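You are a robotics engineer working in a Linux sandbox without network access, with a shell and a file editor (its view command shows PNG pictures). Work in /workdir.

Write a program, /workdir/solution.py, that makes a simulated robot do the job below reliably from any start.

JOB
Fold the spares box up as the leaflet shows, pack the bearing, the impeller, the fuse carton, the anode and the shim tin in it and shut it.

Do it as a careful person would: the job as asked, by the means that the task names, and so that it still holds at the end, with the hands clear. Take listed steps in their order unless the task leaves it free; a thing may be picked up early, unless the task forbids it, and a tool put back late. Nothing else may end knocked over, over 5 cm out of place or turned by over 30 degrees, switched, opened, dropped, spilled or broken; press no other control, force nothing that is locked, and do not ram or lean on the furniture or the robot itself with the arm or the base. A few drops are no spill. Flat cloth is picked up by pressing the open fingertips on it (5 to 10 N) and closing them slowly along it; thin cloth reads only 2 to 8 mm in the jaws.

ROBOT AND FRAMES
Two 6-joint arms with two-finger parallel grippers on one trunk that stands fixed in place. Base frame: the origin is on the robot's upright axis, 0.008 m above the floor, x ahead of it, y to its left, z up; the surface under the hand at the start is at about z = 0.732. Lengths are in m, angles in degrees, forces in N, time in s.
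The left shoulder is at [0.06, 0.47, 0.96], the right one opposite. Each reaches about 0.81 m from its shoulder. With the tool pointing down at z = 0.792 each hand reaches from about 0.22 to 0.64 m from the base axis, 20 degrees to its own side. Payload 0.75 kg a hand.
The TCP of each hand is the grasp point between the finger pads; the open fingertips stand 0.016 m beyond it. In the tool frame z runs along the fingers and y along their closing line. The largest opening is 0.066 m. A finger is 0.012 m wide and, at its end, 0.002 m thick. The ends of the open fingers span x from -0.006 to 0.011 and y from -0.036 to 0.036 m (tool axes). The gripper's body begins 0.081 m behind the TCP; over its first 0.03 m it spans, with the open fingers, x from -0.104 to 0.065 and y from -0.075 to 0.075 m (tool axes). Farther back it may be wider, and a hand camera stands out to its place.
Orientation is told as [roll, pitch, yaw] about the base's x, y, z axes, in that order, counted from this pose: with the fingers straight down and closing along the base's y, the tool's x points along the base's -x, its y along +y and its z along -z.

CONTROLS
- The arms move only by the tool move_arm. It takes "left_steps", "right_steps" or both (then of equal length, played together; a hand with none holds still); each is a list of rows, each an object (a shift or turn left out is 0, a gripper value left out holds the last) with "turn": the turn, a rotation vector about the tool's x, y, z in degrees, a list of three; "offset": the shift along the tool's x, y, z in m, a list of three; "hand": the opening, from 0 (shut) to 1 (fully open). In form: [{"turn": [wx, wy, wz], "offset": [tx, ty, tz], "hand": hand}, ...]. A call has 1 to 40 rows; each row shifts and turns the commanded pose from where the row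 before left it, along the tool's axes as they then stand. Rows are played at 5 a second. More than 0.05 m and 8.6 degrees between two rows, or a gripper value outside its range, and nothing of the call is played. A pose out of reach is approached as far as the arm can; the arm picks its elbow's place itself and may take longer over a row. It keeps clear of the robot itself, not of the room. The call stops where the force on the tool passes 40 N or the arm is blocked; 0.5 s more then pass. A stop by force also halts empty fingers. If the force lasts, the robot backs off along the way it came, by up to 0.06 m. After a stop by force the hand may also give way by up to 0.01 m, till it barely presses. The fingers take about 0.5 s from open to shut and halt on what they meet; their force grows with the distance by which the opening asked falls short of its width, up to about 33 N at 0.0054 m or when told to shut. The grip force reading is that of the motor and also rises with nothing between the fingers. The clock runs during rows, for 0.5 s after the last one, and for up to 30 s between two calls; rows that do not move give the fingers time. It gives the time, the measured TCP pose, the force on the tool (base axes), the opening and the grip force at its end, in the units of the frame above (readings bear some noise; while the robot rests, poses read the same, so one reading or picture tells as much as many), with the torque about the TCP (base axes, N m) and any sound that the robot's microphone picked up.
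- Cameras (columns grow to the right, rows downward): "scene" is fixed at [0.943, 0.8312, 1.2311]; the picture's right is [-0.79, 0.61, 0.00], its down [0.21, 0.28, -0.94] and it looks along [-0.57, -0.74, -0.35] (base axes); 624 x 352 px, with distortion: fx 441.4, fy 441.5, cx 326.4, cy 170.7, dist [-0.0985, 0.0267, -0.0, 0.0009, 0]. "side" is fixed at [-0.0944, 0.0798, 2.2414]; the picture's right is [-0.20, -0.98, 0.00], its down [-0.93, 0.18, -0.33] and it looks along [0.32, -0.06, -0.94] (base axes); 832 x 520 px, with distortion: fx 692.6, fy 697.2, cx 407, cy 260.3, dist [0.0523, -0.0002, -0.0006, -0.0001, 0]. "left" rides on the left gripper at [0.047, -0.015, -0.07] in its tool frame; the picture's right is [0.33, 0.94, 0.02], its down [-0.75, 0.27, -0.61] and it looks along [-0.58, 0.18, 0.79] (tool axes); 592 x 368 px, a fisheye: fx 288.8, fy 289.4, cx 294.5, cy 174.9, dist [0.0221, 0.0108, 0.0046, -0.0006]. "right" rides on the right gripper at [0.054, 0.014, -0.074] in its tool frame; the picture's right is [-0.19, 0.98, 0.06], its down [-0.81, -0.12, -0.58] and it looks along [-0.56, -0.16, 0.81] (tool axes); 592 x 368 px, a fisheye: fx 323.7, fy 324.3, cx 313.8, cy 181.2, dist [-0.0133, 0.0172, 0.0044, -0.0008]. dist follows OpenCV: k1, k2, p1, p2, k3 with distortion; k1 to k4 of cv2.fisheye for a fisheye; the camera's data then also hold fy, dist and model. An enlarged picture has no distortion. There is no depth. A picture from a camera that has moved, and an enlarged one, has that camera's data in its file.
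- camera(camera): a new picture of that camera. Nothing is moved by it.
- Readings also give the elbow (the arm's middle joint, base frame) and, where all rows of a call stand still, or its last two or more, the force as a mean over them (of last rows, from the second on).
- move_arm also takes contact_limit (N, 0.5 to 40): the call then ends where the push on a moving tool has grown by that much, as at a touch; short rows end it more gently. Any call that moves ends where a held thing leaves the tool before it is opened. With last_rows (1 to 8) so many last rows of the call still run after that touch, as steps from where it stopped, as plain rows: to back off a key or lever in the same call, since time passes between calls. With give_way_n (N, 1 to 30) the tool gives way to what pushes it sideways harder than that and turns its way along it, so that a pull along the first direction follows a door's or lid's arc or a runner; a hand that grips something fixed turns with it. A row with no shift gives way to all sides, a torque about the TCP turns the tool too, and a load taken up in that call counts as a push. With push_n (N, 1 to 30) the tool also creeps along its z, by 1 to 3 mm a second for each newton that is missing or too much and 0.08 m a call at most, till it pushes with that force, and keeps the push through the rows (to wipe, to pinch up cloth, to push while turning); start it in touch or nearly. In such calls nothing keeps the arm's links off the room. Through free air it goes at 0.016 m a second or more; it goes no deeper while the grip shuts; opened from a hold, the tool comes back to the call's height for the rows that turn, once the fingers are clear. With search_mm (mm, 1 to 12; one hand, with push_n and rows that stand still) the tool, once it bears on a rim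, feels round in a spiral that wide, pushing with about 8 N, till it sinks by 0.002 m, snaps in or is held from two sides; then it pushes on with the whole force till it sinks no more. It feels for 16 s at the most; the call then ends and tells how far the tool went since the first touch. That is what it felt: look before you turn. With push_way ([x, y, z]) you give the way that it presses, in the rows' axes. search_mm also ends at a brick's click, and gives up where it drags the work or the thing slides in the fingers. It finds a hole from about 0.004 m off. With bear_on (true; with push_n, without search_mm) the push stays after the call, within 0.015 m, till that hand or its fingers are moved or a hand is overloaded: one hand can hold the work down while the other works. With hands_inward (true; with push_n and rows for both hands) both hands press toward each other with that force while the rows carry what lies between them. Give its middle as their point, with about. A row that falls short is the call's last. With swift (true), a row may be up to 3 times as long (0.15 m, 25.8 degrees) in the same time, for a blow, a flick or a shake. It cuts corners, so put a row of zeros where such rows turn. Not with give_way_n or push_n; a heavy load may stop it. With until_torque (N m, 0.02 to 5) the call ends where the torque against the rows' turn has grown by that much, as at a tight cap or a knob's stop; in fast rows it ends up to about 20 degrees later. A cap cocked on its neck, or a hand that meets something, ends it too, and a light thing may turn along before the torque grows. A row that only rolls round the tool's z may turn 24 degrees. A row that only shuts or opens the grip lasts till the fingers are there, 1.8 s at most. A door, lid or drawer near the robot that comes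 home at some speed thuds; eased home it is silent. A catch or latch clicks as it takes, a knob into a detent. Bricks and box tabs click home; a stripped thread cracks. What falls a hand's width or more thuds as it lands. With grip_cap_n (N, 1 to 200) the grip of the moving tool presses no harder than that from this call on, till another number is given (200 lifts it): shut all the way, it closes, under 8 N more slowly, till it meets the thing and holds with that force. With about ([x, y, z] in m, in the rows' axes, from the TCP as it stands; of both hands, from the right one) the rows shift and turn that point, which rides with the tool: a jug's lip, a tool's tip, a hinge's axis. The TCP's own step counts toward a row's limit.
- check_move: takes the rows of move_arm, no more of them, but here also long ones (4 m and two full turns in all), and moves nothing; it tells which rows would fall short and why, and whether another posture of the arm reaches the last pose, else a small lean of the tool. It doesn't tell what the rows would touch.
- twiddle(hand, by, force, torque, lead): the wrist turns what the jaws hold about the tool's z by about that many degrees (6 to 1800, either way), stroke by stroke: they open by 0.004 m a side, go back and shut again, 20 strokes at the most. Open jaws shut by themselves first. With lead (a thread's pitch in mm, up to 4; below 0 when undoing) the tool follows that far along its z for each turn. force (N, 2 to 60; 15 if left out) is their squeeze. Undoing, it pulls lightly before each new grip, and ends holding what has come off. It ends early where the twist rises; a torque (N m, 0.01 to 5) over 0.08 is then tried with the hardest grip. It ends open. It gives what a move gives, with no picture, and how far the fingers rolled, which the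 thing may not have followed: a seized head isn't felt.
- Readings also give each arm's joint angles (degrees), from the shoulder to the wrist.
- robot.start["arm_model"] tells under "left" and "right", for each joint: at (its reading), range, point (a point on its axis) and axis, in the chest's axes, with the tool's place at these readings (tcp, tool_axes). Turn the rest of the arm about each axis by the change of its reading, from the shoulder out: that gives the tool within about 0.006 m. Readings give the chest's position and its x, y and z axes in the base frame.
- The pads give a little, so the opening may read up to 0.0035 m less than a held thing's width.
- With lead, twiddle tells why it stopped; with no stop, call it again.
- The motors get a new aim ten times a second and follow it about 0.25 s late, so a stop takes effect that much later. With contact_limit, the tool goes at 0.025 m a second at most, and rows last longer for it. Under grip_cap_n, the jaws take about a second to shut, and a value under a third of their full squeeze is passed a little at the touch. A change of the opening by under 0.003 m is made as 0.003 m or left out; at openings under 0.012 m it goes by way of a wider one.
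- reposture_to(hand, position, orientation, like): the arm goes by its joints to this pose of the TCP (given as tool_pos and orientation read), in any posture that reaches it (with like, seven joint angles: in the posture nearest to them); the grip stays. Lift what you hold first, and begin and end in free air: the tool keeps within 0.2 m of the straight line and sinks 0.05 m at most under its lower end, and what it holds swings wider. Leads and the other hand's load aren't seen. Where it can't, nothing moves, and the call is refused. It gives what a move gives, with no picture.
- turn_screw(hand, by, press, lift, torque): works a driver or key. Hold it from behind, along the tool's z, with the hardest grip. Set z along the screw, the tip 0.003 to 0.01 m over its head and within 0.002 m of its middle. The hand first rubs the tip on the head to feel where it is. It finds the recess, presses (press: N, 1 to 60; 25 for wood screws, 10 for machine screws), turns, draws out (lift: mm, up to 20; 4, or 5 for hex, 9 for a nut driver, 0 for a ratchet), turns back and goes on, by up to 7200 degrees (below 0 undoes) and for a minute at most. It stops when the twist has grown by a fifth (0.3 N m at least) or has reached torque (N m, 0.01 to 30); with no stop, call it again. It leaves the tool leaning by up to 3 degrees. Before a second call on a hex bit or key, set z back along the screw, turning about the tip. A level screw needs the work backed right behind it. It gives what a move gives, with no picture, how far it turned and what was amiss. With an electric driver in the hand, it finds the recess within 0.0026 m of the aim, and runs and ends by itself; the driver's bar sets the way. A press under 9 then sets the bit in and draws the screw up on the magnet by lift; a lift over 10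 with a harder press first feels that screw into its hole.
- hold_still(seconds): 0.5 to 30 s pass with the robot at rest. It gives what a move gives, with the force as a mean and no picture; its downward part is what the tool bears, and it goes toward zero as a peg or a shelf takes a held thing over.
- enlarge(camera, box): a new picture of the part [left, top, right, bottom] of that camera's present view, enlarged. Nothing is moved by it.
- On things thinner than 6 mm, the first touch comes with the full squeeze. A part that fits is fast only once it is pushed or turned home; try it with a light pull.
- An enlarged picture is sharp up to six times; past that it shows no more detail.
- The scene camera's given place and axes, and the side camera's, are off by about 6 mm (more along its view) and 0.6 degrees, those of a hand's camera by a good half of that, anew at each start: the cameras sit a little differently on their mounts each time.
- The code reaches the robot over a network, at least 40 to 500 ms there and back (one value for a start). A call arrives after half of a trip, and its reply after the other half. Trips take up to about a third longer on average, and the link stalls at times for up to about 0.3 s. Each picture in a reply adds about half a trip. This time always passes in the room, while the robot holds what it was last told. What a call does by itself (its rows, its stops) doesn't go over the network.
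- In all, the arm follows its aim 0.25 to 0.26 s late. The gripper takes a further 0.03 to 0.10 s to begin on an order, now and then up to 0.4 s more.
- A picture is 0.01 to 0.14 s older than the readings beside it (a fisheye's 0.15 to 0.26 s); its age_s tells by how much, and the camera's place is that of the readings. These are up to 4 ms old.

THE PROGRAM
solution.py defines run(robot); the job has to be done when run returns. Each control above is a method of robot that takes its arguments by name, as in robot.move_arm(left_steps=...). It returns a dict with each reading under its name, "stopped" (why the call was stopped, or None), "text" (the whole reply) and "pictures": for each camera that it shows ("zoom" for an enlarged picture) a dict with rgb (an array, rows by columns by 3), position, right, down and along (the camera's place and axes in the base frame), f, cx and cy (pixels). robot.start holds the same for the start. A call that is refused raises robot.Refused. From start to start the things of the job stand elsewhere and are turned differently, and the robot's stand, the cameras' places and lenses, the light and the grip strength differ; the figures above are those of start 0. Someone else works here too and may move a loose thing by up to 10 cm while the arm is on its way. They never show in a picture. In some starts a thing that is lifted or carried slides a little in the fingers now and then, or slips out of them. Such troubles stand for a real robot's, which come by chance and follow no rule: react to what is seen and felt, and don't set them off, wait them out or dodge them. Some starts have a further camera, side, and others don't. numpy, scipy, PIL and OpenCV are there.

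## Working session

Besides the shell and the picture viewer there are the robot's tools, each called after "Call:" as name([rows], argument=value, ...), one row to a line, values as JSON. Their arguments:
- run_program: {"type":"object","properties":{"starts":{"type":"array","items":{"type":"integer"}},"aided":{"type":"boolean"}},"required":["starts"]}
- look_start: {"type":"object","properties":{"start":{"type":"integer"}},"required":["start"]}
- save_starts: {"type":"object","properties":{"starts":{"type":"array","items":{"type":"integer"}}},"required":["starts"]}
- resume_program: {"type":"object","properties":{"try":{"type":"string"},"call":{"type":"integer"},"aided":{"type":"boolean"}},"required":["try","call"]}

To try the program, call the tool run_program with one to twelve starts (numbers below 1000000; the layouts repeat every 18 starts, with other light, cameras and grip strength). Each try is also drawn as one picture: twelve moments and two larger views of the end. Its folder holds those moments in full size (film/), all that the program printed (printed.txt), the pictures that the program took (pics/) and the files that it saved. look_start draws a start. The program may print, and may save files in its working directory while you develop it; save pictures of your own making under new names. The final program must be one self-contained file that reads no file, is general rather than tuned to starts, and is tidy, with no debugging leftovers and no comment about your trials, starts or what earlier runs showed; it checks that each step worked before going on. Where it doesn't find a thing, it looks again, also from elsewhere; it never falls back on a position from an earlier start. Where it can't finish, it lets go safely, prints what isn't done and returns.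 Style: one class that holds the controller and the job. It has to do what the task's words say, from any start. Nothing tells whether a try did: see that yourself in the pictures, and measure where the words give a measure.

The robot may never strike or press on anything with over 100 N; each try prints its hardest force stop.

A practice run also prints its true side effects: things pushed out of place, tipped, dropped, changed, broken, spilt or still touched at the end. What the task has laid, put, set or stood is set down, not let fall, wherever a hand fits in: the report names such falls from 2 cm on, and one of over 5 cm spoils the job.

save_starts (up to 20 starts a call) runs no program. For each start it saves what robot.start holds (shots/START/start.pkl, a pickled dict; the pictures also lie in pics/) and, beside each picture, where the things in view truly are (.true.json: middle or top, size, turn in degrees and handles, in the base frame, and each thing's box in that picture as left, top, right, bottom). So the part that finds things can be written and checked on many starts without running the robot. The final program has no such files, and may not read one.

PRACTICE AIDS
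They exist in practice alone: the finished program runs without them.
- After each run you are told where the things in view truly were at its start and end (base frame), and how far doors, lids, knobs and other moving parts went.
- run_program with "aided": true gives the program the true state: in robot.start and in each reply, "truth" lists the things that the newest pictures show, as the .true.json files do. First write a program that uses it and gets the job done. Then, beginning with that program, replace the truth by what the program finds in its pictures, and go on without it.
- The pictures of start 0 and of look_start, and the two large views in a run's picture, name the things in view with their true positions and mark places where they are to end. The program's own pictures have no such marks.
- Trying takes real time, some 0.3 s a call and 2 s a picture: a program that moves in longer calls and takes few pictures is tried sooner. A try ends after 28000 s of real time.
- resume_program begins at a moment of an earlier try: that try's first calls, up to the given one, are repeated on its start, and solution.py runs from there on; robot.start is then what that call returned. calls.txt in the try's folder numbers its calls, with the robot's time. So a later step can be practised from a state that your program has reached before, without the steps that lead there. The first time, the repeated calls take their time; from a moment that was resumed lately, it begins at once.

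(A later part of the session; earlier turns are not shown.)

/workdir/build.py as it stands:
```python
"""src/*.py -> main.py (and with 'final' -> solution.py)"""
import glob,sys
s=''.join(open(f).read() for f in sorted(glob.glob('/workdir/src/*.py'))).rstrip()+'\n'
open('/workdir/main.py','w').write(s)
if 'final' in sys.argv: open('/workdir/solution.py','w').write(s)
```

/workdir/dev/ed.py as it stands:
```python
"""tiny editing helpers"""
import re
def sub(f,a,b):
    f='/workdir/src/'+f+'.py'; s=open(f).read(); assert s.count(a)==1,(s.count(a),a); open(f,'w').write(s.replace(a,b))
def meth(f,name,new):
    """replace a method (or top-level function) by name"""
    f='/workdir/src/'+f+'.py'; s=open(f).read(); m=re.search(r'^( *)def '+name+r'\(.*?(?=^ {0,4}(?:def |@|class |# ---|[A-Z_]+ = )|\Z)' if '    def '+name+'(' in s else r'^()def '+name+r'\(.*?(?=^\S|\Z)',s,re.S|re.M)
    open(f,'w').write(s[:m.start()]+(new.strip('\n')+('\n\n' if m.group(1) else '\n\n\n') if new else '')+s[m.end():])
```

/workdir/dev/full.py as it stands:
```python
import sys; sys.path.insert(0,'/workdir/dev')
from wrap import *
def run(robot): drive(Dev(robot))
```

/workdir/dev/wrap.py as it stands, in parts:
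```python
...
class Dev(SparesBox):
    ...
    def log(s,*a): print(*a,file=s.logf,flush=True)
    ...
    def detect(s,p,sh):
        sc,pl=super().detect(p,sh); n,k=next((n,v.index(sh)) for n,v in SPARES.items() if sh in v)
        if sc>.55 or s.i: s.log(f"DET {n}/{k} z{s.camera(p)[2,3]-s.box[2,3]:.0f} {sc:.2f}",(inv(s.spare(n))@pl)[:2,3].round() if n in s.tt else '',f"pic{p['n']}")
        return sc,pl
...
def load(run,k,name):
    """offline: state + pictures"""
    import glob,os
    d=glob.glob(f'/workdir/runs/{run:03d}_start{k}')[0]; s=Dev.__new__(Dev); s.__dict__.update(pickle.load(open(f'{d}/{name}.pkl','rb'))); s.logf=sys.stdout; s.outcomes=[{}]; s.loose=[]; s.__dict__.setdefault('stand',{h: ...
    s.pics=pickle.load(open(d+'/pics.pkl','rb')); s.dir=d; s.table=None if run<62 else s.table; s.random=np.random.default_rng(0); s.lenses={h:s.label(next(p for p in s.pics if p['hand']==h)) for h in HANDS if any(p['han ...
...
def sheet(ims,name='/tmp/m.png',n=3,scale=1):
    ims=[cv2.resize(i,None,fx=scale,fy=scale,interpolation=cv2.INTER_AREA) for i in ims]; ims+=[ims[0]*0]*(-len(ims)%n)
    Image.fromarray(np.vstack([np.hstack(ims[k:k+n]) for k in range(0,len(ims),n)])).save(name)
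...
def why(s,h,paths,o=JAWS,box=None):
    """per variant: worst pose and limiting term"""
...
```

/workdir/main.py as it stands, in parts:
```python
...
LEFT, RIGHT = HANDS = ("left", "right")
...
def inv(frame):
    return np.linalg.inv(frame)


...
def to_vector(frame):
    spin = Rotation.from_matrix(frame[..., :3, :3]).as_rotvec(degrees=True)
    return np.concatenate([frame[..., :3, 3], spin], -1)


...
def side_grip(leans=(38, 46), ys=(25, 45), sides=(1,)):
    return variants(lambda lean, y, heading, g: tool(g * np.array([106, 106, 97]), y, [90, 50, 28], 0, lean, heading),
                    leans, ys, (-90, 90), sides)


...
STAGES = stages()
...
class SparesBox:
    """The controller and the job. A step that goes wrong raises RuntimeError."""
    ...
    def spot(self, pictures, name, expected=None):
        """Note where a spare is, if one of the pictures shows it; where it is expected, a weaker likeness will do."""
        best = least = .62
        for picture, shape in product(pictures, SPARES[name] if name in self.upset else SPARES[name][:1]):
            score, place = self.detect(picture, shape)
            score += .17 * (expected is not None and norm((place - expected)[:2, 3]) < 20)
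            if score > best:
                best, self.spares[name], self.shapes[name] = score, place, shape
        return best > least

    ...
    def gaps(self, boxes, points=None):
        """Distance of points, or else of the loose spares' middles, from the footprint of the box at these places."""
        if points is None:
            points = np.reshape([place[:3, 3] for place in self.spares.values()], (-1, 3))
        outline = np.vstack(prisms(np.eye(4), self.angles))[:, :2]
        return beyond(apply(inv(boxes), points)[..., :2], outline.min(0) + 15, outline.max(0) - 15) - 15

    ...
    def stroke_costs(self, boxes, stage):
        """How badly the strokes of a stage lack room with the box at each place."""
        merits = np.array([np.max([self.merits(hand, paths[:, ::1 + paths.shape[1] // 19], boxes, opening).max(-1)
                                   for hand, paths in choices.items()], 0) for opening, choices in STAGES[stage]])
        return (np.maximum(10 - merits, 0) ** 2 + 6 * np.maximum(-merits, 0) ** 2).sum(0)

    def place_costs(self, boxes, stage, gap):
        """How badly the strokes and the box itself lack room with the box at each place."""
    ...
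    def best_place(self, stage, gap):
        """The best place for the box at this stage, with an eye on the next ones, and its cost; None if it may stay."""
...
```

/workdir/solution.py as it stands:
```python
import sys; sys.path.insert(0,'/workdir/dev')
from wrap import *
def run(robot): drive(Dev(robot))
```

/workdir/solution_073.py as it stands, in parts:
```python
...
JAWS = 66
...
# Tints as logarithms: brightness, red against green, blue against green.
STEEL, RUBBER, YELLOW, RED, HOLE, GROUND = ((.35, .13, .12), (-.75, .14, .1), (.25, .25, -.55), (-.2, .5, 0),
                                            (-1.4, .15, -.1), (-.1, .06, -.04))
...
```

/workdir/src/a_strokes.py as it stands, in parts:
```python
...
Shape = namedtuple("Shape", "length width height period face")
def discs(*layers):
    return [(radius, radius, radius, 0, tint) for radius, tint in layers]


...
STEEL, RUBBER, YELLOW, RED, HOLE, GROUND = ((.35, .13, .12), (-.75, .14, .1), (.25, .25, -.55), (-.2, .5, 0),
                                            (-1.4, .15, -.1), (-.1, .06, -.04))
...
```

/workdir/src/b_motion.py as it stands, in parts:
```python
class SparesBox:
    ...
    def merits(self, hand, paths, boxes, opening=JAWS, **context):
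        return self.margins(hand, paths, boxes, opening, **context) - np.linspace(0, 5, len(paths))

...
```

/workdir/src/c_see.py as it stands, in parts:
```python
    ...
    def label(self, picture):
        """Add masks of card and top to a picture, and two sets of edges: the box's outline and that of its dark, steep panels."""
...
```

```bash
cd /workdir && grep -n -B0 -A22 "def merits" src/b_motion.py | cut -d- -f2- | head -24; sed -n 127,150p runs/076_start111/log.txt | grep -v "view/travel" | cut -c1-110; python3 - <<'E'
import sys; sys.path.insert(0,'dev')
from wrap import *
s=load(76,111,'s1'); print(to_vector(s.box),{k:v[:2,3].round() for k,v in s.spares.items()},s.gaps(s.box))
print(s.place_costs(s.box,'near side',35),s.stroke_costs(s.box,'near side'),[[round(float(s.merits(h,p,s.box,o).max())) for h,p in c.items()] for o,c in STAGES['near side']])
for i in range(4):
    b,c=s.best_place('near side',35); print(None if b is None else to_vector(b)[[0,1,5]],round(float(c)),end=' ')
    if b is not None:
        move=inv(s.box)@b; paths = side_grip((20, -20, 35, -35), (45, 0), [1]); paths=np.concatenate([paths, move @ paths[:, -1:]], 1)
        print([round(float(s.merits(h,paths,s.box).max())) for h in HANDS])
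why(s,RIGHT,paths)
E
```

```text
200:    def merits(self, hand, paths, boxes, opening=JAWS, **context):
        return self.margins(hand, paths, boxes, opening, **context) - np.linspace(0, 5, len(paths))

    def choose(self, hand, paths, opening=JAWS):
        """The variant of a stroke that leaves the arm the most room; the other hand makes way if it is free."""
        other = OTHER[hand]
        free = not self.trim[other] and self.busy != other and self.opening(other) > 15
        merits = self.merits(hand, paths, self.box, opening, alone=free)
        require(merits.max() > -10, f"there is no room for the {hand} hand")
        path = paths[merits.argmax()]
        if free and self.gap_to_other(hand, *balls(hand, self.postures(hand, self.box @ path), JAWS)).min() < 45:
            self.park(other)
        return path

    def choose_hand(self, paths):
        hand = max(HANDS[::-1], key=lambda each: self.merits(each, paths, self.box).max())
        return hand, self.choose(hand, paths)

    def travel(self, hand, pose, opening=JAWS):
        """Go to a pose of the box frame by the shortest route through free air; an opening of None keeps the grip."""
        self.set_press(hand, 0)
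        start, end = self.box @ self.aimed(hand), self.box @ pose
        routes = []
172 LOOK q0.95 1s [0 1 0] ns1/0 nfe2/0 nbe-0/0
173 r park/travel [  44 -192  264] w66 N0 P5  @0,0,-2,0
174 l approach/travel [176 224  68] w66 N0 P-2  @0,0,-2,0
DET bearing/0 z158 0.81 [ 1. -0.] pic175
176 l transfer/approach [217 197  35] w66 N0 P2  @0,0,-2,0
DET bearing/0 z124 0.75 [ 0. -0.] pic177
178 l set_aside/transfer [218 191  10] w66 N0 P-0  @0,0,-2,0
179 l set_aside/transfer [218 191  10] w66 N0 P-0  @0,0,-2,0
180 l transfer/grip [219 191  11] w48 N23 P-2  @0,0,-2,0
181 l set_aside/transfer [215 192  32] w47 N19 P-6  @0,0,-2,0
182 l transfer/travel [217 288  48] w47 N19 P-27  @0,0,-2,0
183 l transfer/travel [207 365  84] w46 N23 P-24  @0,0,-2,0
184 l transfer/travel [206 393  74] w46 N23 P-2  @0,0,-2,0
185 l set_aside/transfer [212 393  11] w46 N22 P3  @0,0,-2,0
186 l transfer/grip [211 393   5] w55 N0 P-3  @0,0,-2,0
187 l set_aside/transfer [207 392  69] w55 N0 P-2  @0,0,-2,0
188 l approach/travel [105 330  61] w66 N0 P-25  @0,0,-2,0
189 l approach/travel [ 92 350  78] w66 N0 P-2  @0,0,-2,0
DET bearing/0 z176 0.21 [-223. -181.] pic190
[ 297.9 -203.5  746.6    0.     0.   -12.2] {'bearing': array([552., -59.]), 'anode': array([486., 125.]), 'impeller': array([ 219., -578.]), 'fuse carton': array([ 367., -547.]), 'shim tin': array([ 291., -638.])} [ 85.   36.6 195.  135.8 238.5]
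50002.044983887026 50002.044983887026 [[-129, -61], [-72, -55], [24], [-1]]
[ 368.4 -177.1   -9.1] 3740 [-102, 4]
[362.   11.9  19.3] 176 [-97, -11]
[360.1  14.2  19.6] 188 [-97, -12]
[ 368.5 -176.3   -9.2] 3740 [-102, 5]
scene(3, 2)=4 other(2, 0)=-32 | scene(3, 4)=5 joint(3, 1)=7 other(2, 0)=-37 | scene(3, 2)=-10 other(2, 0)=6 | scene(3, 6)=-12 other(2, 0)=-2 | scene(3, 2)=-12 | scene(3, 6)=-11 other(2, 0)=1 | scene(3, 2)=-11 | scene(3, 5)=-10 | joint(3, 2)=-53 other(2, 0)=-28 | joint(3, 2)=-59 other(0, 0)=-31 | scene(3, 2)=-12 joint(3, 1)=3 other(2, 0)=-19 | scene(3, 6)=-15 joint(3, 1)=-4 other(2, 0)=-25 | scene(3, 2)=-15 | scene(3, 6)=-12 | scene(3, 2)=-14 | scene(3, 6)=-12 | 
```

```bash
cd /workdir && python3 - <<'E'
import sys,re; sys.path.insert(0,'dev')
from wrap import *
ims=[]
for k in(100,104,105,111,55):
    s=load(76,k,'s13'); L=open(s.dir+'/log.txt').read().split('\n')
    for i,l in enumerate(L):
        m=re.match(r'DET shim tin/0 z(\d+) ([\d.]+) .*pic(\d+)',l)
        if m and int(m[1])<150 and 'approach' in L[i-1] and 'travel' not in L[i-1]:
            ims.append(next(p for p in s.pics if p['n']==int(m[3]))['rgb']); print(k,l)
sheet(ims,scale=.55)
E
```

```text
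100 DET shim tin/0 z94 0.56 [-3.  2.] pic540
104 DET shim tin/0 z118 0.47 [-1. -1.] pic333
104 DET shim tin/0 z93 0.45 [2. 2.] pic566
105 DET shim tin/0 z63 0.60 [-3. -1.] pic612
111 DET shim tin/0 z118 0.52 [1. 0.] pic621
55 DET shim tin/0 z124 0.52 [-1. -1.] pic575
```

View /tmp/m.png

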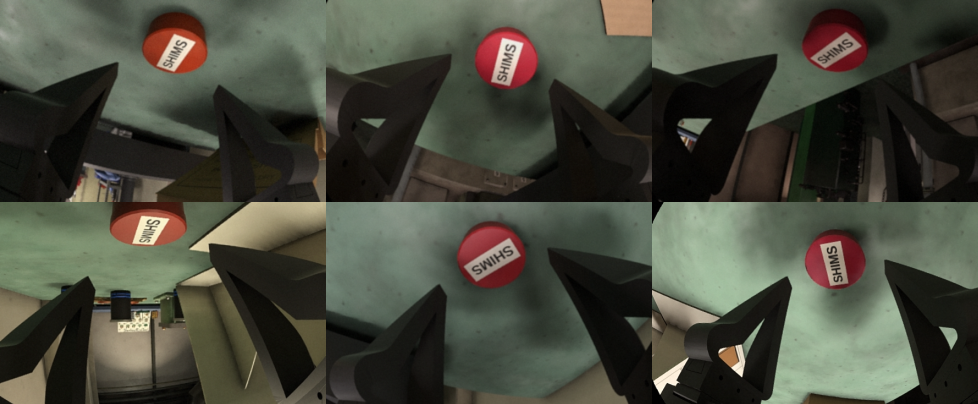

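```bash
cd /workdir && cat > dev/tint.py <<'E'
import sys,re,glob; sys.path.insert(0,'/workdir/dev')
from wrap import *
from multiprocessing import Pool
cv2.setNumThreads(1)
REDS=[(-.2,.5,0),(-.3,.8,.1),(-.4,1.,.15),(-.5,1.2,.2)]
def one(d):
    run,k=map(int,re.findall(r'(\d+)_start(\d+)',d)[0]); out=[]
    try: s=load(run,k,'s13')
    except Exception: return out
    for l in open(s.dir+'/log.txt'):
        m=re.match(r'DET shim tin(?:/0 z\d+)? ([\d.]+) \[ *(\S+) +(\S+) *\] pic(\d+)',l)
        if m and abs(float(m[2]))<15 and abs(float(m[3]))<15:
            p=s.label(next(p for p in s.pics if p['n']==int(m[4])))
            out.append([SparesBox.detect(s,p,Shape(44,44,20,20,discs((22,R))+[(17.5,7.5,1,0,STEEL)]))[0] for R in REDS])
    return out
with Pool(8) as P: A=np.array(sum(P.map(one,glob.glob('/workdir/runs/07[026]_*')),[]))
print(len(A)); print(np.round(100*np.percentile(A,[0,5,25,50,90],axis=0)).T)
E
python3 dev/tint.py; grep -n -A26 "^def stages" src/a_strokes.py | cut -d- -f2-; grep -n -A5 "^def side_grip" src/a_strokes.py | cut -d- -f2-
```

```text
186
[[42. 53. 67. 76. 84.]
 [45. 61. 75. 80. 86.]
 [38. 55. 71. 77. 84.]
 [32. 48. 66. 72. 81.]]
204:def stages():
    """For each panel in turn, the strokes that fold it: each as the jaws' opening and the variants for either hand."""
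    needs, lid = {}, lid_frame(30, 2)
    for g, name in SIDES.items():
        needs[name + " side"] = [(JAWS, dict.fromkeys(HANDS, straddle(name + " side"))),
                                 (JAWS, {hand: side_sweep(g, end) for hand, end in ENDS.items()}),
                                 *[(JAWS, {hand: side_pin(g, end)}) for hand, end in ENDS.items()]]
    for hand, ear in ((RIGHT, " front ear"), (LEFT, " back ear")):
        pin = JAWS, {OTHER[hand]: PINS[OTHER[hand]]}
        for g, name in SIDES.items():
            needs[name + ear] = [(JAWS, {hand: ear_sweep(g, ENDS[hand])}), (45, {hand: ear_pinch(g, ENDS[hand])}), pin]
        if hand == RIGHT:
            needs["front wall"] = [(JAWS, {RIGHT: straddle("wall top")}), (40, {RIGHT: wall_lift()}), pin]
            needs["inner wall"] = [(JAWS, {RIGHT: roll_over()}), (JAWS, {LEFT: side_grip()})]
    needs["back wall"] = [(30, {LEFT: lid_lift()}), (30, {RIGHT: wall_grip()})]
    for g, name in SIDES.items():
        needs[name + " wing"] = [(20, {LEFT: wing_lift(g, lid)}), (30, {LEFT: wing_pinch(g, lid)}), (JAWS, {RIGHT: BACK_PIN})]
    needs["flap"] = [(20, {LEFT: flap_fold(30, 2, 0)}), (JAWS, {RIGHT: BACK_PIN})]
    needs["lid"] = [(30, {LEFT: lid_push()}), (45, {RIGHT: flap_tuck()[0]}), (JAWS, {RIGHT: BACKSTOP}),
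                    *[(50, {hand: variants(lambda x, heading: tool(0, 0, [8, 70], x, 22 * end, heading), (0, -12), (90, -90))})
                      for hand, end in ENDS.items()]]
    return needs


STAGES = stages()


98:def side_grip(leans=(38, 46), ys=(25, 45), sides=(1,)):
    return variants(lambda lean, y, heading, g: tool(g * np.array([106, 106, 97]), y, [90, 50, 28], 0, lean, heading),
                    leans, ys, (-90, 90), sides)


# Place of the pushing fingertip, leans, heading, opening, and by how much the jaws squeeze.
```

```bash
cd /workdir && cat > /tmp/e.py <<'E'
import sys,re; sys.path.insert(0,'/workdir/dev')
from ed import *
sub('a_strokes','(-.2, .5, 0)','(-.3, .78, .08)')
sub('d_look','score += .17 *','score += .24 *')
sub('a_strokes','''    for hand, ear in ((RIGHT, " front ear")''','''    needs["near side"].append((JAWS, dict.fromkeys(HANDS, side_grip((20, -20, 35, -35), (45, 0)))))
    for hand, ear in ((RIGHT, " front ear")''')
E
python3 /tmp/e.py && python3 build.py && cp dev/full.py solution.py
```

```text
(no output)
```

Call:
run_program(starts=[54,144,126,57,85,114], aided=true)

```text
start 54: the program ran to its end; ended at 2548 s after 838 calls; force stops 3, the hardest at 47 N; side effects: none; picture: runs/083_start54/film.png
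truly, at the start (base frame, m): spares box middle [0.359, -0.493, 0.74], turned 0.0 degrees; bearing middle [0.683, -0.162, 0.749], turned 98.0 degrees; spares box inside top [0.359, -0.491, 0.742], turned 0.0 degrees; impeller middle [0.6, -0.794, 0.749], turned -150.0 degrees; fuse carton middle [0.375, -0.813, 0.749], turned -85.0 degrees; anode middle [0.513, -0.687, 0.748], turned 122.0 degrees; shim tin middle [0.488, 0.048, 0.749], turned -106.0 degrees; spares box back wall middle [0.358, -0.387, 0.74], turned to -0.0 degrees (shut 90.0, open 0.0); spares box left back ear middle [0.237, -0.388, 0.74], turned to 0.0 degrees (shut 90.0, open 0.0); spares box left side middle [0.238, -0.494, 0.74], turned to 0.0 degrees (shut 90.0, open 0.0); spares box lid middle [0.358, -0.286, 0.74], turned to 0.0 degrees (shut 90.0, open 0.0); spares box left lid wing middle [0.247, -0.283, 0.74], turned to 0.0 degrees (shut 90.0, open 0.0); spares box right back ear middle [0.479, -0.386, 0.74], turned to 0.0 degrees (shut 90.0, open 0.0); spares box front wall middle [0.36, -0.599, 0.74], turned to -0.0 degrees (shut 90.0, open 0.0); spares box right side middle [0.48, -0.492, 0.74], turned to 0.0 degrees (shut 90.0, open 0.0); spares box left front ear middle [0.239, -0.601, 0.74], turned to -0.0 degrees (shut 90.0, open 0.0)
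truly, at the end (base frame, m): spares box middle [0.362, -0.105, 0.74], turned 14.0 degrees; bearing middle [0.365, -0.1, 0.752], turned -133.0 degrees; spares box inside top [0.362, -0.103, 0.742], turned 14.0 degrees; impeller middle [0.326, -0.144, 0.752], turned 148.0 degrees; fuse carton middle [0.308, -0.081, 0.752], turned 148.0 degrees; anode middle [0.414, -0.121, 0.751], turned -31.0 degrees; shim tin middle [0.405, -0.059, 0.752], turned -65.0 degrees; spares box wall top middle [0.381, -0.181, 0.789], turned to 90.0 degrees (shut 90.0, open 0.0); spares box left front ear middle [0.316, -0.197, 0.765], turned to 89.6 degrees (shut 90.0, open 0.0); spares box lid flap middle [0.379, -0.173, 0.784], turned to 91.0 degrees (shut 90.0, open 0.0); spares box front wall middle [0.382, -0.184, 0.765], turned to 89.4 degrees (shut 90.0, open 0.0); spares box inner wall middle [0.38, -0.177, 0.765], turned to 89.1 degrees (shut 90.0, open 0.0); spares box left lid wing middle [0.254, -0.127, 0.8], turned to -8.3 degrees (shut 90.0, open 0.0); spares box right front ear middle [0.446, -0.165, 0.765], turned to 89.6 degrees (shut 90.0, open 0.0); spares box left side middle [0.268, -0.128, 0.765], turned to 89.1 degrees (shut 90.0, open 0.0); spares box lid middle [0.361, -0.098, 0.797], turned to 87.0 degrees (shut 90.0, open 0.0)
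truly, parts that move: spares box back wall turns from 90 (shut) to 0 (open) degrees: -0 at the start, -0.5 to 90.9 on the way, 87.3 at the end; spares box left back ear turns from 90 (shut) to 0 (open) degrees: 0 at the start, -34.5 to 172 on the way, 92.6 at the end; spares box left side turns from 90 (shut) to 0 (open) degrees: 0 at the start, 0 to 148.6 on the way, 89.1 at the end; spares box lid turns from 90 (shut) to 0 (open) degrees: 0 at the start, -1.9 to 92.6 on the way, 87 at the end; spares box left lid wing turns from 90 (shut) to 0 (open) degrees: 0 at the start, -8.3 to 0.2 on the way, -8.3 at the end; spares box right back ear turns from 90 (shut) to 0 (open) degrees: 0 at the start, -15.7 to 172 on the way, 89.4 at the end; spares box front wall turns from 90 (shut) to 0 (open) degrees: -0 at the start, -0.1 to 91.3 on the way, 89.4 at the end; spares box right side turns from 90 (shut) to 0 (open) degrees: 0 at the start, 0 to 142 on the way, 90.2 at the end
10 stopped in row 23 (left hand): the force on t
10 the box's outline does not match
10 the box's outline does not match
10 the box's outline does not match
12 stopped in row 4 (right hand): the force on t
12 stopped in row 4 (right hand): the force on t
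DONE

start 144: the program ran to its end; ended at 2459 s after 784 calls; force stops 1, the hardest at 40 N; side effects: none; picture: runs/083_start144/film.png
truly, at the start (base frame, m): spares box middle [0.312, -0.44, 0.738], turned 0.0 degrees; bearing middle [0.636, -0.11, 0.747], turned 98.0 degrees; spares box inside top [0.312, -0.438, 0.74], turned 0.0 degrees; impeller middle [0.553, -0.742, 0.747], turned -150.0 degrees; fuse carton middle [0.328, -0.76, 0.747], turned -85.0 degrees; anode middle [0.466, -0.634, 0.746], turned 122.0 degrees; shim tin middle [0.441, 0.101, 0.747], turned -106.0 degrees; spares box lid flap middle [0.31, -0.136, 0.738], turned to 0.0 degrees (shut 90.0, open 0.0); spares box lid middle [0.311, -0.233, 0.738], turned to 0.0 degrees (shut 90.0, open 0.0); spares box back wall middle [0.311, -0.334, 0.738], turned to -0.0 degrees (shut 90.0, open 0.0); spares box left lid wing middle [0.2, -0.231, 0.738], turned to 0.0 degrees (shut 90.0, open 0.0); spares box left back ear middle [0.19, -0.335, 0.738], turned to 0.0 degrees (shut 90.0, open 0.0); spares box left side middle [0.191, -0.441, 0.738], turned to 0.0 degrees (shut 90.0, open 0.0); spares box right lid wing middle [0.421, -0.229, 0.738], turned to 0.0 degrees (shut 90.0, open 0.0); spares box right back ear middle [0.432, -0.333, 0.738], turned to 0.0 degrees (shut 90.0, open 0.0); spares box right side middle [0.433, -0.439, 0.738], turned to 0.0 degrees (shut 90.0, open 0.0)
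truly, at the end (base frame, m): spares box middle [0.366, -0.097, 0.738], turned -4.0 degrees; bearing middle [0.304, -0.13, 0.75], turned -44.0 degrees; spares box inside top [0.366, -0.095, 0.74], turned -4.0 degrees; impeller middle [0.365, -0.096, 0.75], turned 163.0 degrees; fuse carton middle [0.313, -0.051, 0.75], turned 144.0 degrees; anode middle [0.413, -0.131, 0.749], turned -48.0 degrees; shim tin middle [0.42, -0.07, 0.75], turned -178.0 degrees; spares box wall top middle [0.361, -0.175, 0.787], turned to 93.7 degrees (shut 90.0, open 0.0); leaflet middle [0.592, -0.39, 0.869], turned -96.0 degrees; spares box front wall middle [0.361, -0.179, 0.763], turned to 89.4 degrees (shut 90.0, open 0.0); spares box lid flap middle [0.361, -0.167, 0.771], turned to 88.2 degrees (shut 90.0, open 0.0); spares box left front ear middle [0.294, -0.171, 0.762], turned to 89.6 degrees (shut 90.0, open 0.0); spares box inner wall middle [0.361, -0.172, 0.763], turned to 85.4 degrees (shut 90.0, open 0.0); spares box right front ear middle [0.428, -0.179, 0.763], turned to 89.6 degrees (shut 90.0, open 0.0); spares box lid middle [0.366, -0.09, 0.789], turned to 91.2 degrees (shut 90.0, open 0.0); spares box left lid wing middle [0.275, -0.088, 0.77], turned to 91.9 degrees (shut 90.0, open 0.0)
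truly, parts that move: spares box lid flap turns from 90 (shut) to 0 (open) degrees: 0 at the start, -37.5 to 104.3 on the way, 88.2 at the end; spares box lid turns from 90 (shut) to 0 (open) degrees: 0 at the start, -4.8 to 91.2 on the way, 91.2 at the end; spares box back wall turns from 90 (shut) to 0 (open) degrees: -0 at the start, -0.7 to 90.7 on the way, 87.3 at the end; spares box left lid wing turns from 90 (shut) to 0 (open) degrees: 0 at the start, 0 to 172 on the way, 91.9 at the end; spares box left back ear turns from 90 (shut) to 0 (open) degrees: 0 at the start, -31.7 to 172 on the way, 89.5 at the end; spares box left side turns from 90 (shut) to 0 (open) degrees: 0 at the start, 0 to 147.9 on the way, 91 at the end; spares box right lid wing turns from 90 (shut) to 0 (open) degrees: 0 at the start, 0 to 172 on the way, 100.5 at the end; spares box right back ear turns from 90 (shut) to 0 (open) degrees: 0 at the start, -14.6 to 172 on the way, 89.4 at the end
10 stopped in row 23 (left hand): the force on t
10 the box's outline does not match
10 the box's outline does not match
19 the lid has not stayed down
DONE

start 126: the program ran to its end; ended at 2058 s after 740 calls; force stops 0; side effects: none; picture: runs/083_start126/film.png
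truly, at the start (base frame, m): spares box middle [0.359, -0.493, 0.74], turned 0.0 degrees; bearing middle [0.683, -0.162, 0.749], turned 98.0 degrees; spares box inside top [0.359, -0.491, 0.742], turned 0.0 degrees; impeller middle [0.6, -0.794, 0.749], turned -150.0 degrees; fuse carton middle [0.375, -0.813, 0.749], turned -85.0 degrees; anode middle [0.513, -0.687, 0.748], turned 122.0 degrees; shim tin middle [0.488, 0.048, 0.749], turned -106.0 degrees; spares box lid flap middle [0.357, -0.189, 0.74], turned to 0.0 degrees (shut 90.0, open 0.0); spares box left side middle [0.238, -0.494, 0.74], turned to 0.0 degrees (shut 90.0, open 0.0); spares box back wall middle [0.358, -0.387, 0.74], turned to -0.0 degrees (shut 90.0, open 0.0); spares box front wall middle [0.36, -0.599, 0.74], turned to -0.0 degrees (shut 90.0, open 0.0); spares box left back ear middle [0.237, -0.388, 0.74], turned to 0.0 degrees (shut 90.0, open 0.0); spares box left lid wing middle [0.247, -0.283, 0.74], turned to 0.0 degrees (shut 90.0, open 0.0); spares box left front ear middle [0.239, -0.601, 0.74], turned to -0.0 degrees (shut 90.0, open 0.0); spares box wall top middle [0.36, -0.627, 0.74], turned to -0.0 degrees (shut 90.0, open 0.0); spares box lid middle [0.358, -0.286, 0.74], turned to 0.0 degrees (shut 90.0, open 0.0)
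truly, at the end (base frame, m): spares box middle [0.354, -0.1, 0.74], turned 16.0 degrees; bearing middle [0.356, -0.101, 0.752], turned -130.0 degrees; spares box inside top [0.354, -0.098, 0.742], turned 16.0 degrees; impeller middle [0.319, -0.14, 0.752], turned 150.0 degrees; fuse carton middle [0.301, -0.079, 0.752], turned 152.0 degrees; anode middle [0.408, -0.115, 0.751], turned -29.0 degrees; shim tin middle [0.389, -0.054, 0.752], turned -93.0 degrees; spares box wall top middle [0.376, -0.175, 0.789], turned to 87.5 degrees (shut 90.0, open 0.0); spares box left front ear middle [0.312, -0.194, 0.765], turned to 89.6 degrees (shut 90.0, open 0.0); spares box front wall middle [0.377, -0.178, 0.765], turned to 89.4 degrees (shut 90.0, open 0.0); spares box lid flap middle [0.374, -0.167, 0.769], turned to 87.1 degrees (shut 90.0, open 0.0); spares box inner wall middle [0.375, -0.171, 0.765], turned to 91.6 degrees (shut 90.0, open 0.0); spares box right front ear middle [0.44, -0.156, 0.764], turned to 89.6 degrees (shut 90.0, open 0.0); spares box left lid wing middle [0.265, -0.121, 0.77], turned to 91.4 degrees (shut 90.0, open 0.0); spares box left side middle [0.261, -0.127, 0.765], turned to 89.9 degrees (shut 90.0, open 0.0); leaflet middle [0.638, -0.441, 0.871], turned -96.0 degrees
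truly, parts that move: spares box lid flap turns from 90 (shut) to 0 (open) degrees: 0 at the start, -19.4 to 104 on the way, 87.1 at the end; spares box left side turns from 90 (shut) to 0 (open) degrees: 0 at the start, 0 to 148.7 on the way, 89.9 at the end; spares box back wall turns from 90 (shut) to 0 (open) degrees: -0 at the start, -0 to 90.7 on the way, 87.4 at the end; spares box front wall turns from 90 (shut) to 0 (open) degrees: -0 at the start, -0.1 to 91.5 on the way, 89.4 at the end; spares box left back ear turns from 90 (shut) to 0 (open) degrees: 0 at the start, -34.6 to 172 on the way, 89.4 at the end; spares box left lid wing turns from 90 (shut) to 0 (open) degrees: 0 at the start, -0.6 to 172 on the way, 91.4 at the end; spares box left front ear turns from 90 (shut) to 0 (open) degrees: -0 at the start, -34.7 to 172 on the way, 89.6 at the end; spares box wall top turns from 90 (shut) to 0 (open) degrees: -0 at the start, -0 to 97.5 on the way, 87.5 at the end
DONE

start 57: the program ran to its end; ended at 425 s after 143 calls; force stops 0; side effects: none; picture: runs/083_start57/film.png
truly, at the start (base frame, m): spares box middle [0.3, -0.286, 0.745], turned -10.0 degrees; bearing middle [0.553, -0.059, 0.754], turned 79.0 degrees; spares box inside top [0.3, -0.285, 0.747], turned -10.0 degrees; impeller middle [0.22, -0.577, 0.754], turned -119.0 degrees; fuse carton middle [0.367, -0.547, 0.754], turned -8.0 degrees; anode middle [0.488, 0.125, 0.753], turned -170.0 degrees; shim tin middle [0.291, -0.638, 0.754], turned 142.0 degrees; spares box lid flap middle [0.35, 0.013, 0.745], turned to 0.0 degrees (shut 90.0, open 0.0); spares box left lid wing middle [0.225, -0.061, 0.745], turned to 0.0 degrees (shut 90.0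, open 0.0); spares box lid middle [0.334, -0.082, 0.745], turned to 0.0 degrees (shut 90.0, open 0.0); spares box wall top middle [0.278, -0.419, 0.745], turned to -0.0 degrees (shut 90.0, open 0.0); spares box front wall middle [0.282, -0.391, 0.745], turned to -0.0 degrees (shut 90.0, open 0.0); spares box inner wall middle [0.273, -0.446, 0.745], turned to -0.0 degrees (shut 90.0, open 0.0); spares box right front ear middle [0.401, -0.412, 0.745], turned to -0.0 degrees (shut 90.0, open 0.0); spares box back wall middle [0.317, -0.182, 0.745], turned to -0.0 degrees (shut 90.0, open 0.0); spares box left back ear middle [0.198, -0.162, 0.745], turned to 0.0 degrees (shut 90.0, open 0.0)
truly, at the end (base frame, m): spares box middle [0.304, -0.208, 0.745], turned -10.0 degrees; bearing middle [0.553, -0.059, 0.754], turned 79.0 degrees; spares box inside top [0.304, -0.206, 0.747], turned -10.0 degrees; impeller middle [0.22, -0.577, 0.754], turned -119.0 degrees; fuse carton middle [0.367, -0.547, 0.754], turned -8.0 degrees; anode middle [0.488, 0.125, 0.753], turned -170.0 degrees; shim tin middle [0.291, -0.638, 0.754], turned 142.0 degrees; spares box back wall middle [0.322, -0.103, 0.745], turned to -0.0 degrees (shut 90.0, open 0.0); spares box right back ear middle [0.424, -0.122, 0.769], turned to -4.2 degrees (shut 90.0, open 0.0); spares box left back ear middle [0.203, -0.083, 0.745], turned to 0.0 degrees (shut 90.0, open 0.0); spares box right side middle [0.404, -0.226, 0.769], turned to 77.5 degrees (shut 90.0, open 0.0); spares box left side middle [0.184, -0.187, 0.745], turned to 0.0 degrees (shut 90.0, open 0.0); spares box left front ear middle [0.166, -0.293, 0.745], turned to 0.0 degrees (shut 90.0, open 0.0); spares box front wall middle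 [0.285, -0.313, 0.745], turned to 0.0 degrees (shut 90.0, open 0.0); spares box lid middle [0.34, -0.004, 0.745], turned to -0.0 degrees (shut 90.0, open 0.0); spares box wall top middle [0.28, -0.34, 0.745], turned to 0.0 degrees (shut 90.0, open 0.0)
truly, parts that move: spares box lid flap turns from 90 (shut) to 0 (open) degrees: 0 at the start, 0 to 0 on the way, -0 at the end; spares box left lid wing turns from 90 (shut) to 0 (open) degrees: 0 at the start, 0 to 0 on the way, 0 at the end; spares box lid turns from 90 (shut) to 0 (open) degrees: 0 at the start, -0.1 to 0 on the way, -0 at the end; spares box wall top turns from 90 (shut) to 0 (open) degrees: -0 at the start, -0 to -0 on the way, 0 at the end; spares box front wall turns from 90 (shut) to 0 (open) degrees: -0 at the start, -0 to 0.1 on the way, 0 at the end; spares box inner wall turns from 90 (shut) to 0 (open) degrees: -0 at the start, -0 to -0 on the way, 0 at the end; spares box right front ear turns from 90 (shut) to 0 (open) degrees: -0 at the start, -17.2 to -0 on the way, -4.2 at the end; spares box back wall turns from 90 (shut) to 0 (open) degrees: -0 at the start, -0 to 0.1 on the way, -0 at the end
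2 there is no room for the right hand
2 there is no room for the right hand
2 there is no room for the right hand
2 there is no room for the right hand
2 there is no room for the right hand
gave up

start 85: the program ran to its end; ended at 1758 s after 620 calls; force stops 1, the hardest at 40 N; side effects: none; picture: runs/083_start85/film.png
truly, at the start (base frame, m): spares box middle [0.288, -0.188, 0.747], turned -4.0 degrees; bearing middle [0.438, -0.439, 0.756], turned -27.0 degrees; spares box inside top [0.288, -0.187, 0.748], turned -4.0 degrees; impeller middle [0.558, 0.221, 0.756], turned -86.0 degrees; fuse carton middle [0.31, -0.537, 0.755], turned -35.0 degrees; anode middle [0.601, -0.473, 0.755], turned -44.0 degrees; shim tin middle [0.453, 0.213, 0.756], turned 143.0 degrees; spares box inner wall middle [0.277, -0.349, 0.747], turned to -0.0 degrees (shut 90.0, open 0.0); spares box wall top middle [0.279, -0.322, 0.747], turned to -0.0 degrees (shut 90.0, open 0.0); spares box lid middle [0.301, 0.019, 0.747], turned to 0.0 degrees (shut 90.0, open 0.0); spares box right front ear middle [0.401, -0.303, 0.747], turned to -0.0 degrees (shut 90.0, open 0.0); spares box front wall middle [0.281, -0.294, 0.747], turned to -0.0 degrees (shut 90.0, open 0.0); spares box back wall middle [0.295, -0.082, 0.747], turned to -0.0 degrees (shut 90.0, open 0.0); spares box left lid wing middle [0.191, 0.029, 0.747], turned to 0.0 degrees (shut 90.0, open 0.0); spares box lid flap middle [0.307, 0.115, 0.747], turned to 0.0 degrees (shut 90.0, open 0.0); spares box right lid wing middle [0.412, 0.015, 0.747], turned to 0.0 degrees (shut 90.0, open 0.0)
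truly, at the end (base frame, m): spares box middle [0.374, -0.019, 0.747], turned -2.0 degrees; bearing middle [0.325, -0.051, 0.759], turned -124.0 degrees; spares box inside top [0.374, -0.017, 0.748], turned -2.0 degrees; impeller middle [0.327, 0.016, 0.759], turned -138.0 degrees; fuse carton middle [0.421, -0.054, 0.758], turned -49.0 degrees; anode middle [0.371, -0.02, 0.758], turned 177.0 degrees; shim tin middle [0.426, 0.015, 0.759], turned -163.0 degrees; spares box wall top middle [0.371, -0.097, 0.796], turned to 90.3 degrees (shut 90.0, open 0.0); spares box left front ear middle [0.304, -0.094, 0.772], turned to 89.6 degrees (shut 90.0, open 0.0); spares box front wall middle [0.371, -0.101, 0.772], turned to 89.4 degrees (shut 90.0, open 0.0); spares box inner wall middle [0.371, -0.093, 0.772], turned to 88.9 degrees (shut 90.0, open 0.0); spares box lid flap middle [0.371, -0.089, 0.775], turned to 86.7 degrees (shut 90.0, open 0.0); spares box left back ear middle [0.308, 0.062, 0.772], turned to 89.4 degrees (shut 90.0, open 0.0); spares box right front ear middle [0.438, -0.1, 0.771], turned to 89.6 degrees (shut 90.0, open 0.0); spares box back wall middle [0.378, 0.064, 0.772], turned to 87.5 degrees (shut 90.0, open 0.0); leaflet middle [0.599, -0.153, 0.878], turned -92.0 degrees
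truly, parts that move: spares box inner wall turns from 90 (shut) to 0 (open) degrees: -0 at the start, -0 to 109.3 on the way, 88.9 at the end; spares box wall top turns from 90 (shut) to 0 (open) degrees: -0 at the start, -0 to 98.2 on the way, 90.3 at the end; spares box lid turns from 90 (shut) to 0 (open) degrees: 0 at the start, -3.6 to 93 on the way, 93 at the end; spares box right front ear turns from 90 (shut) to 0 (open) degrees: -0 at the start, -15.7 to 172 on the way, 89.6 at the end; spares box front wall turns from 90 (shut) to 0 (open) degrees: -0 at the start, -0.1 to 91.4 on the way, 89.4 at the end; spares box back wall turns from 90 (shut) to 0 (open) degrees: -0 at the start, -0.3 to 90.7 on the way, 87.5 at the end; spares box left lid wing turns from 90 (shut) to 0 (open) degrees: 0 at the start, -0.4 to 172 on the way, 92.8 at the end; spares box lid flap turns from 90 (shut) to 0 (open) degrees: 0 at the start, -11.5 to 106.7 on the way, 86.7 at the end
3 stopped in row 14 (left hand): the force on t
DONE

start 114: the program ran to its end; ended at 1369 s after 453 calls; force stops 2, the hardest at 46 N; side effects: none; picture: runs/083_start114/film.png
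truly, at the start (base frame, m): spares box middle [0.323, -0.165, 0.732], turned 14.0 degrees; bearing middle [0.315, -0.4, 0.741], turned -179.0 degrees; spares box inside top [0.323, -0.164, 0.734], turned 14.0 degrees; impeller middle [0.423, 0.327, 0.741], turned -5.0 degrees; fuse carton middle [0.464, -0.349, 0.741], turned 50.0 degrees; anode middle [0.463, -0.425, 0.74], turned -78.0 degrees; shim tin middle [0.542, 0.184, 0.741], turned 171.0 degrees; spares box right lid wing middle [0.381, 0.066, 0.732], turned to 0.0 degrees (shut 90.0, open 0.0); spares box right back ear middle [0.416, -0.034, 0.732], turned to 0.0 degrees (shut 90.0, open 0.0); spares box lid middle [0.274, 0.036, 0.732], turned to 0.0 degrees (shut 90.0, open 0.0); spares box back wall middle [0.298, -0.062, 0.732], turned to -0.0 degrees (shut 90.0, open 0.0); spares box lid flap middle [0.251, 0.13, 0.732], turned to 0.0 degrees (shut 90.0, open 0.0); spares box right side middle [0.441, -0.136, 0.732], turned to 0.0 degrees (shut 90.0, open 0.0); spares box left lid wing middle [0.165, 0.012, 0.732], turned to 0.0 degrees (shut 90.0, open 0.0); spares box left back ear middle [0.181, -0.092, 0.732], turned to 0.0 degrees (shut 90.0, open 0.0); leaflet middle [0.632, -0.11, 0.864], turned -80.0 degrees
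truly, at the end (base frame, m): spares box middle [0.383, -0.056, 0.733], turned 5.0 degrees; bearing middle [0.315, -0.4, 0.741], turned -179.0 degrees; spares box inside top [0.383, -0.055, 0.734], turned 5.0 degrees; impeller middle [0.423, 0.327, 0.741], turned -5.0 degrees; fuse carton middle [0.464, -0.349, 0.741], turned 50.0 degrees; anode middle [0.463, -0.425, 0.74], turned -78.0 degrees; shim tin middle [0.542, 0.184, 0.741], turned 171.0 degrees; spares box inner wall middle [0.393, -0.177, 0.771], turned to 61.8 degrees (shut 90.0, open 0.0); spares box front wall middle [0.392, -0.162, 0.738], turned to 13.4 degrees (shut 90.0, open 0.0); spares box wall top middle [0.394, -0.187, 0.747], turned to 44.0 degrees (shut 90.0, open 0.0); spares box right front ear middle [0.463, -0.129, 0.763], turned to 88.4 degrees (shut 90.0, open 0.0); spares box left front ear middle [0.318, -0.137, 0.762], turned to 97.7 degrees (shut 90.0, open 0.0); spares box right side middle [0.484, -0.048, 0.757], turned to 77.6 degrees (shut 90.0, open 0.0); spares box left side middle [0.283, -0.065, 0.757], turned to 80.4 degrees (shut 90.0, open 0.0); spares box right back ear middle [0.451, 0.025, 0.762], turned to 95.8 degrees (shut 90.0, open 0.0); spares box left back ear middle [0.303, 0.012, 0.761], turned to 96.7 degrees (shut 90.0, open 0.0)
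truly, parts that move: spares box right lid wing turns from 90 (shut) to 0 (open) degrees: 0 at the start, 0 to 0.2 on the way, 0.2 at the end; spares box right back ear turns from 90 (shut) to 0 (open) degrees: 0 at the start, -12.5 to 172 on the way, 95.8 at the end; spares box lid turns from 90 (shut) to 0 (open) degrees: 0 at the start, -0.3 to 0.1 on the way, 0 at the end; spares box back wall turns from 90 (shut) to 0 (open) degrees: -0 at the start, -0.1 to 0.3 on the way, -0.1 at the end; spares box lid flap turns from 90 (shut) to 0 (open) degrees: 0 at the start, 0 to 0 on the way, 0 at the end; spares box right side turns from 90 (shut) to 0 (open) degrees: 0 at the start, 0 to 140.7 on the way, 77.6 at the end; spares box left lid wing turns from 90 (shut) to 0 (open) degrees: 0 at the start, 0 to 0.1 on the way, 0.1 at the end; spares box left back ear turns from 90 (shut) to 0 (open) degrees: 0 at the start, -28.9 to 172 on the way, 96.7 at the end
2 stopped in row 10 (right hand): the force on 
10 stopped in row 4 (right hand): the force on t
10 the card is not in the jaws
10 the front wall is not in the jaws
10 the front wall is not in the jaws
10 the front wall is not in the jaws
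gave up
```

```bash
cd /workdir && grep -n -A25 "def raise_back_wall" src/e_job.py | cut -d- -f2-; grep -n -A9 "^def lid_lift" src/a_strokes.py | cut -d- -f2-; awk '/MARK s9/,/MARK s10/' runs/083_start54/log.txt | grep -v "view/travel" | cut -c1-135 | head -24
```

```text
293:    def raise_back_wall(self):
        if self.angles["back wall"] > 20:
            return
        self.make_room("back wall")
        self.let_go()
        path = self.choose(LEFT, lid_lift(), 30)
        self.travel(LEFT, path[0])
        on = self.take_wall(tipped(20))
        self.go(RIGHT, tipped(20) @ on)
        try:
            self.go(LEFT, path[1:3], step=20)
            self.take_sheet()
            self.go(RIGHT, tipped(8) @ on)
            self.go(LEFT, path[3])
        finally:
            self.go(RIGHT, on)
        self.grip(RIGHT, 30)
        self.hold(RIGHT, holding((0,), (35,), (-25, -35), (-90, -70)), 25)
        self.go(LEFT, path[4:-1], step=20)
        self.grip(LEFT, 40)
        self.go(LEFT, path[-1], step=20)
        self.rise(RIGHT, 75)
        self.look(LEFT, {"back wall": 34, "lid": 0, "flap": -9})
        require(self.angles["back wall"] > 20, "the back wall has not stayed up")

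    def open_lid(self):
130:def lid_lift():
    """The jaws take the flap of the tipped box and swing the lid and the back wall upright."""
    def stroke(lean):
        back = np.array([10, 22, 36, 50, 64, 78, 91, 75, 58, 42, 42])
        lid = np.array([26, 12, 10, 9, 9, 9, 9, 6, 3, 0, 0])
        y = np.array([294, 299, 300, 300, 300, 300, 300, 298, 296, 294, 350])
        taken = at(0, -6, -2) @ tipped(19) @ lid_frame(-2, -1) @ tool(0, [380, 350, 294], [60, 0, 0], 0, 94)
        return np.concatenate([taken, lid_frame(back, lid) @ tool(0, y, 0, 0, 90 + lean * back / 90)])
    return variants(stroke, (22, 32, 42))

MARK s9 504 t=1372 real=1439
505 r let_go/rise [ -3 -18  74] w66 N0 P-1  @4,6,-2,1
506 r park/travel [ -98 -212  266] w66 N0 P0  @4,6,-2,1
507 l raise_back_wall/travel [ -1 337 207] w65 N0 P5  @4,6,-2,1
508 r travel/anchor [ -99 -211  267] w0 N0 P0  @4,6,-2,1
509 r take_wall/travel [  0 -80  75] w30 N0 P2  @4,6,-2,1
510 r raise_back_wall/take_wall [  0 -78  22] w30 N0 P-1  @4,6,-2,1
511 r take_wall/grip [  1 -78  22] w9 N27 P-1  @5,6,-2,1
512 r raise_back_wall [  0 -86  36] w9 N27 P0  @4,1,40,1 tilt19
513 l raise_back_wall [  0 272 124] w65 N0 P-0  @4,1,40,0 tilt20
514 l take_sheet/grip [  0 271 122] w2 N27 P-3 fl-2 @4,1,40,0 tilt20
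515 r raise_back_wall [ -1 -80  30] w9 N28 P6 fl-11 l4 @3,8,23,0 tilt12
516 l raise_back_wall [  0 264 104] w2 N27 P-0 fl4 l12 @3,1,12,0 tilt6
517 r raise_back_wall [  0 -78  23] w9 N27 P3 fl0 @3,7,3,0 tilt3
518 r raise_back_wall/grip [  0 -79  22] w30 N1 P0 fl6 l8 @3,-1,11,0 tilt8
519 r hold/rise [ -1 -79  73] w30 N1 P-4 fl9 l13 @4,-6,41,0 tilt4
520 r hold/travel [-1 35 74] w66 N0 P1 bw6 l6 @3,-3,13,0 tilt10
521 r raise_back_wall/hold [-1 39  9] w66 N1 P5 fl1 bw18 l10 @3,5,3,1 tilt3
522 r hold/press [-2 40  2] w66 N0 P21 fl-2 bw24 @3,9,-2,1
523 r hold/press [-2 40  2] w66 N0 P25  @3,9,-2,1
524 l raise_back_wall [  1  63 203] w2 N27 P-265 fl-38 bw91 @5,11,-2,1 stopped in row 23 (left hand): the force on the tool passed its 
FAIL 10 stopped in row 23 (left hand): the force on the tool passed its limit at 40 N (the readings are from after the stop); the comma
526 l let_go/grip [  0  61 206] w26 N1 P-4 fl-15 bw89 @5,11,-2,1
527 r let_go/rise [ 1 38 82] w66 N0 P12 bw59 l3 fbe88 nbe88 @7,-30,24,2 tilt18
```

```bash
cd /workdir && awk '/MARK s6/,/FAIL 10 the card/' runs/083_start114/log.txt | grep -v "travel" | cut -c1-150 | grep -v fold_ear | head -50
```

```text
MARK s6 325 t=869 real=823
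329 r seat_tabs/hold [ -1 -75  54] w66 N0 P2  @4,3,-2,1
330 r hold/press [ -1 -75  50] w65 N0 P25  @4,3,-2,1
331 r hold/press [ -1 -75  50] w65 N0 P29  @4,3,-3,1
332 r seat_tabs/rise [  0 -74 109] w66 N0 P-1  @4,4,-3,1
338 LOOK q0.95 0s [0 2 0] wt88/70 iw91/106
MARK s7 338 t=904 real=851
340 r carry/take_wall [  0 -78  23] w30 N0 P1  @4,3,-3,1
341 r take_wall/grip [  0 -79  22] w8 N24 P0 iw109 @4,4,-2,1
342 r make_room/carry [  1 -60  22] w8 N25 P1  @32,17,-3,-20
343 r carry/grip [ -1 -79  21] w50 N0 P0 wt65 iw77 fw87 @2,3,-3,0
344 r carry/rise [  2 -78  74] w50 N0 P-4 iw60 wt52 fw52 ffe86 nfe87 fs83 ns83 @1,1,-3,0
350 LOOK q0.76 17s [0 0 0] fw90/52 wt88/52 iw91/60 fbe-5/-1
353 r hold/press [  4 -10  12] w66 N0 P28 iw75 wt47 @3,5,-3,-0
366 LOOK q0.95 1s [0 1 0] fw90/55 wt88/46 iw91/77 fs89/91 fbe96/96
MARK s8 366 t=1000 real=968
381 LOOK q0.86 7s [0 1 0] fw90/56 wt88/44 iw91/78 ns92/92 nbe97/97
MARK s9 381 t=1045 real=1037
382 r let_go/rise [  0 -11  74] w66 N0 P-2 iw63 wt48 fw52 fs80 ns80 @-0,-2,-2,1
386 r raise_back_wall/take_wall [  3 -75  46] w30 N0 P36 iw58 wt64 fw50 ffe101 nfe101 fs89 ns89 @2,0,-2,1 stopped in row 4 (right hand): the force on 
FAIL 10 stopped in row 4 (right hand): the force on the tool passed its limit at 46 N (the readings are from after the stop); the commanded pose is no
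388 r let_go/rise [  8 -71  83] w30 N0 P10 wt55 ffe98 nfe98 fs79 ns80 @2,0,-2,1
395 LOOK q0.74 19s [0 0 0] fw90/50 wt88/55 iw91/58 bw-3/-0 l4/-0 fl0/0 fs89/79 ns92/80
400 r raise_back_wall/take_wall [  0 -77  25] w30 N0 P4 iw78 fw16 wt68 ffe88 @3,25,-2,1
401 r take_wall/grip [  0 -77  24] w11 N25 P3 iw81 fw1 wt65 @4,28,-1,0 tilt1
402 r raise_back_wall [  3 -86  40] w6 N24 P8 iw63 wt47 @7,38,-1,0 tilt1
403 l raise_back_wall [ -1 271 124] w66 N0 P0 wt45 @7,40,-1,0 tilt1
404 l take_sheet/grip [ -1 270 123] w0 N19 P-2  @7,40,-1,0 tilt1
405 r raise_back_wall [  5 -70  35] w5 N25 P17 iw86 wt38 @9,47,-2,0 tilt1
FAIL 10 the card is not in the jaws
```

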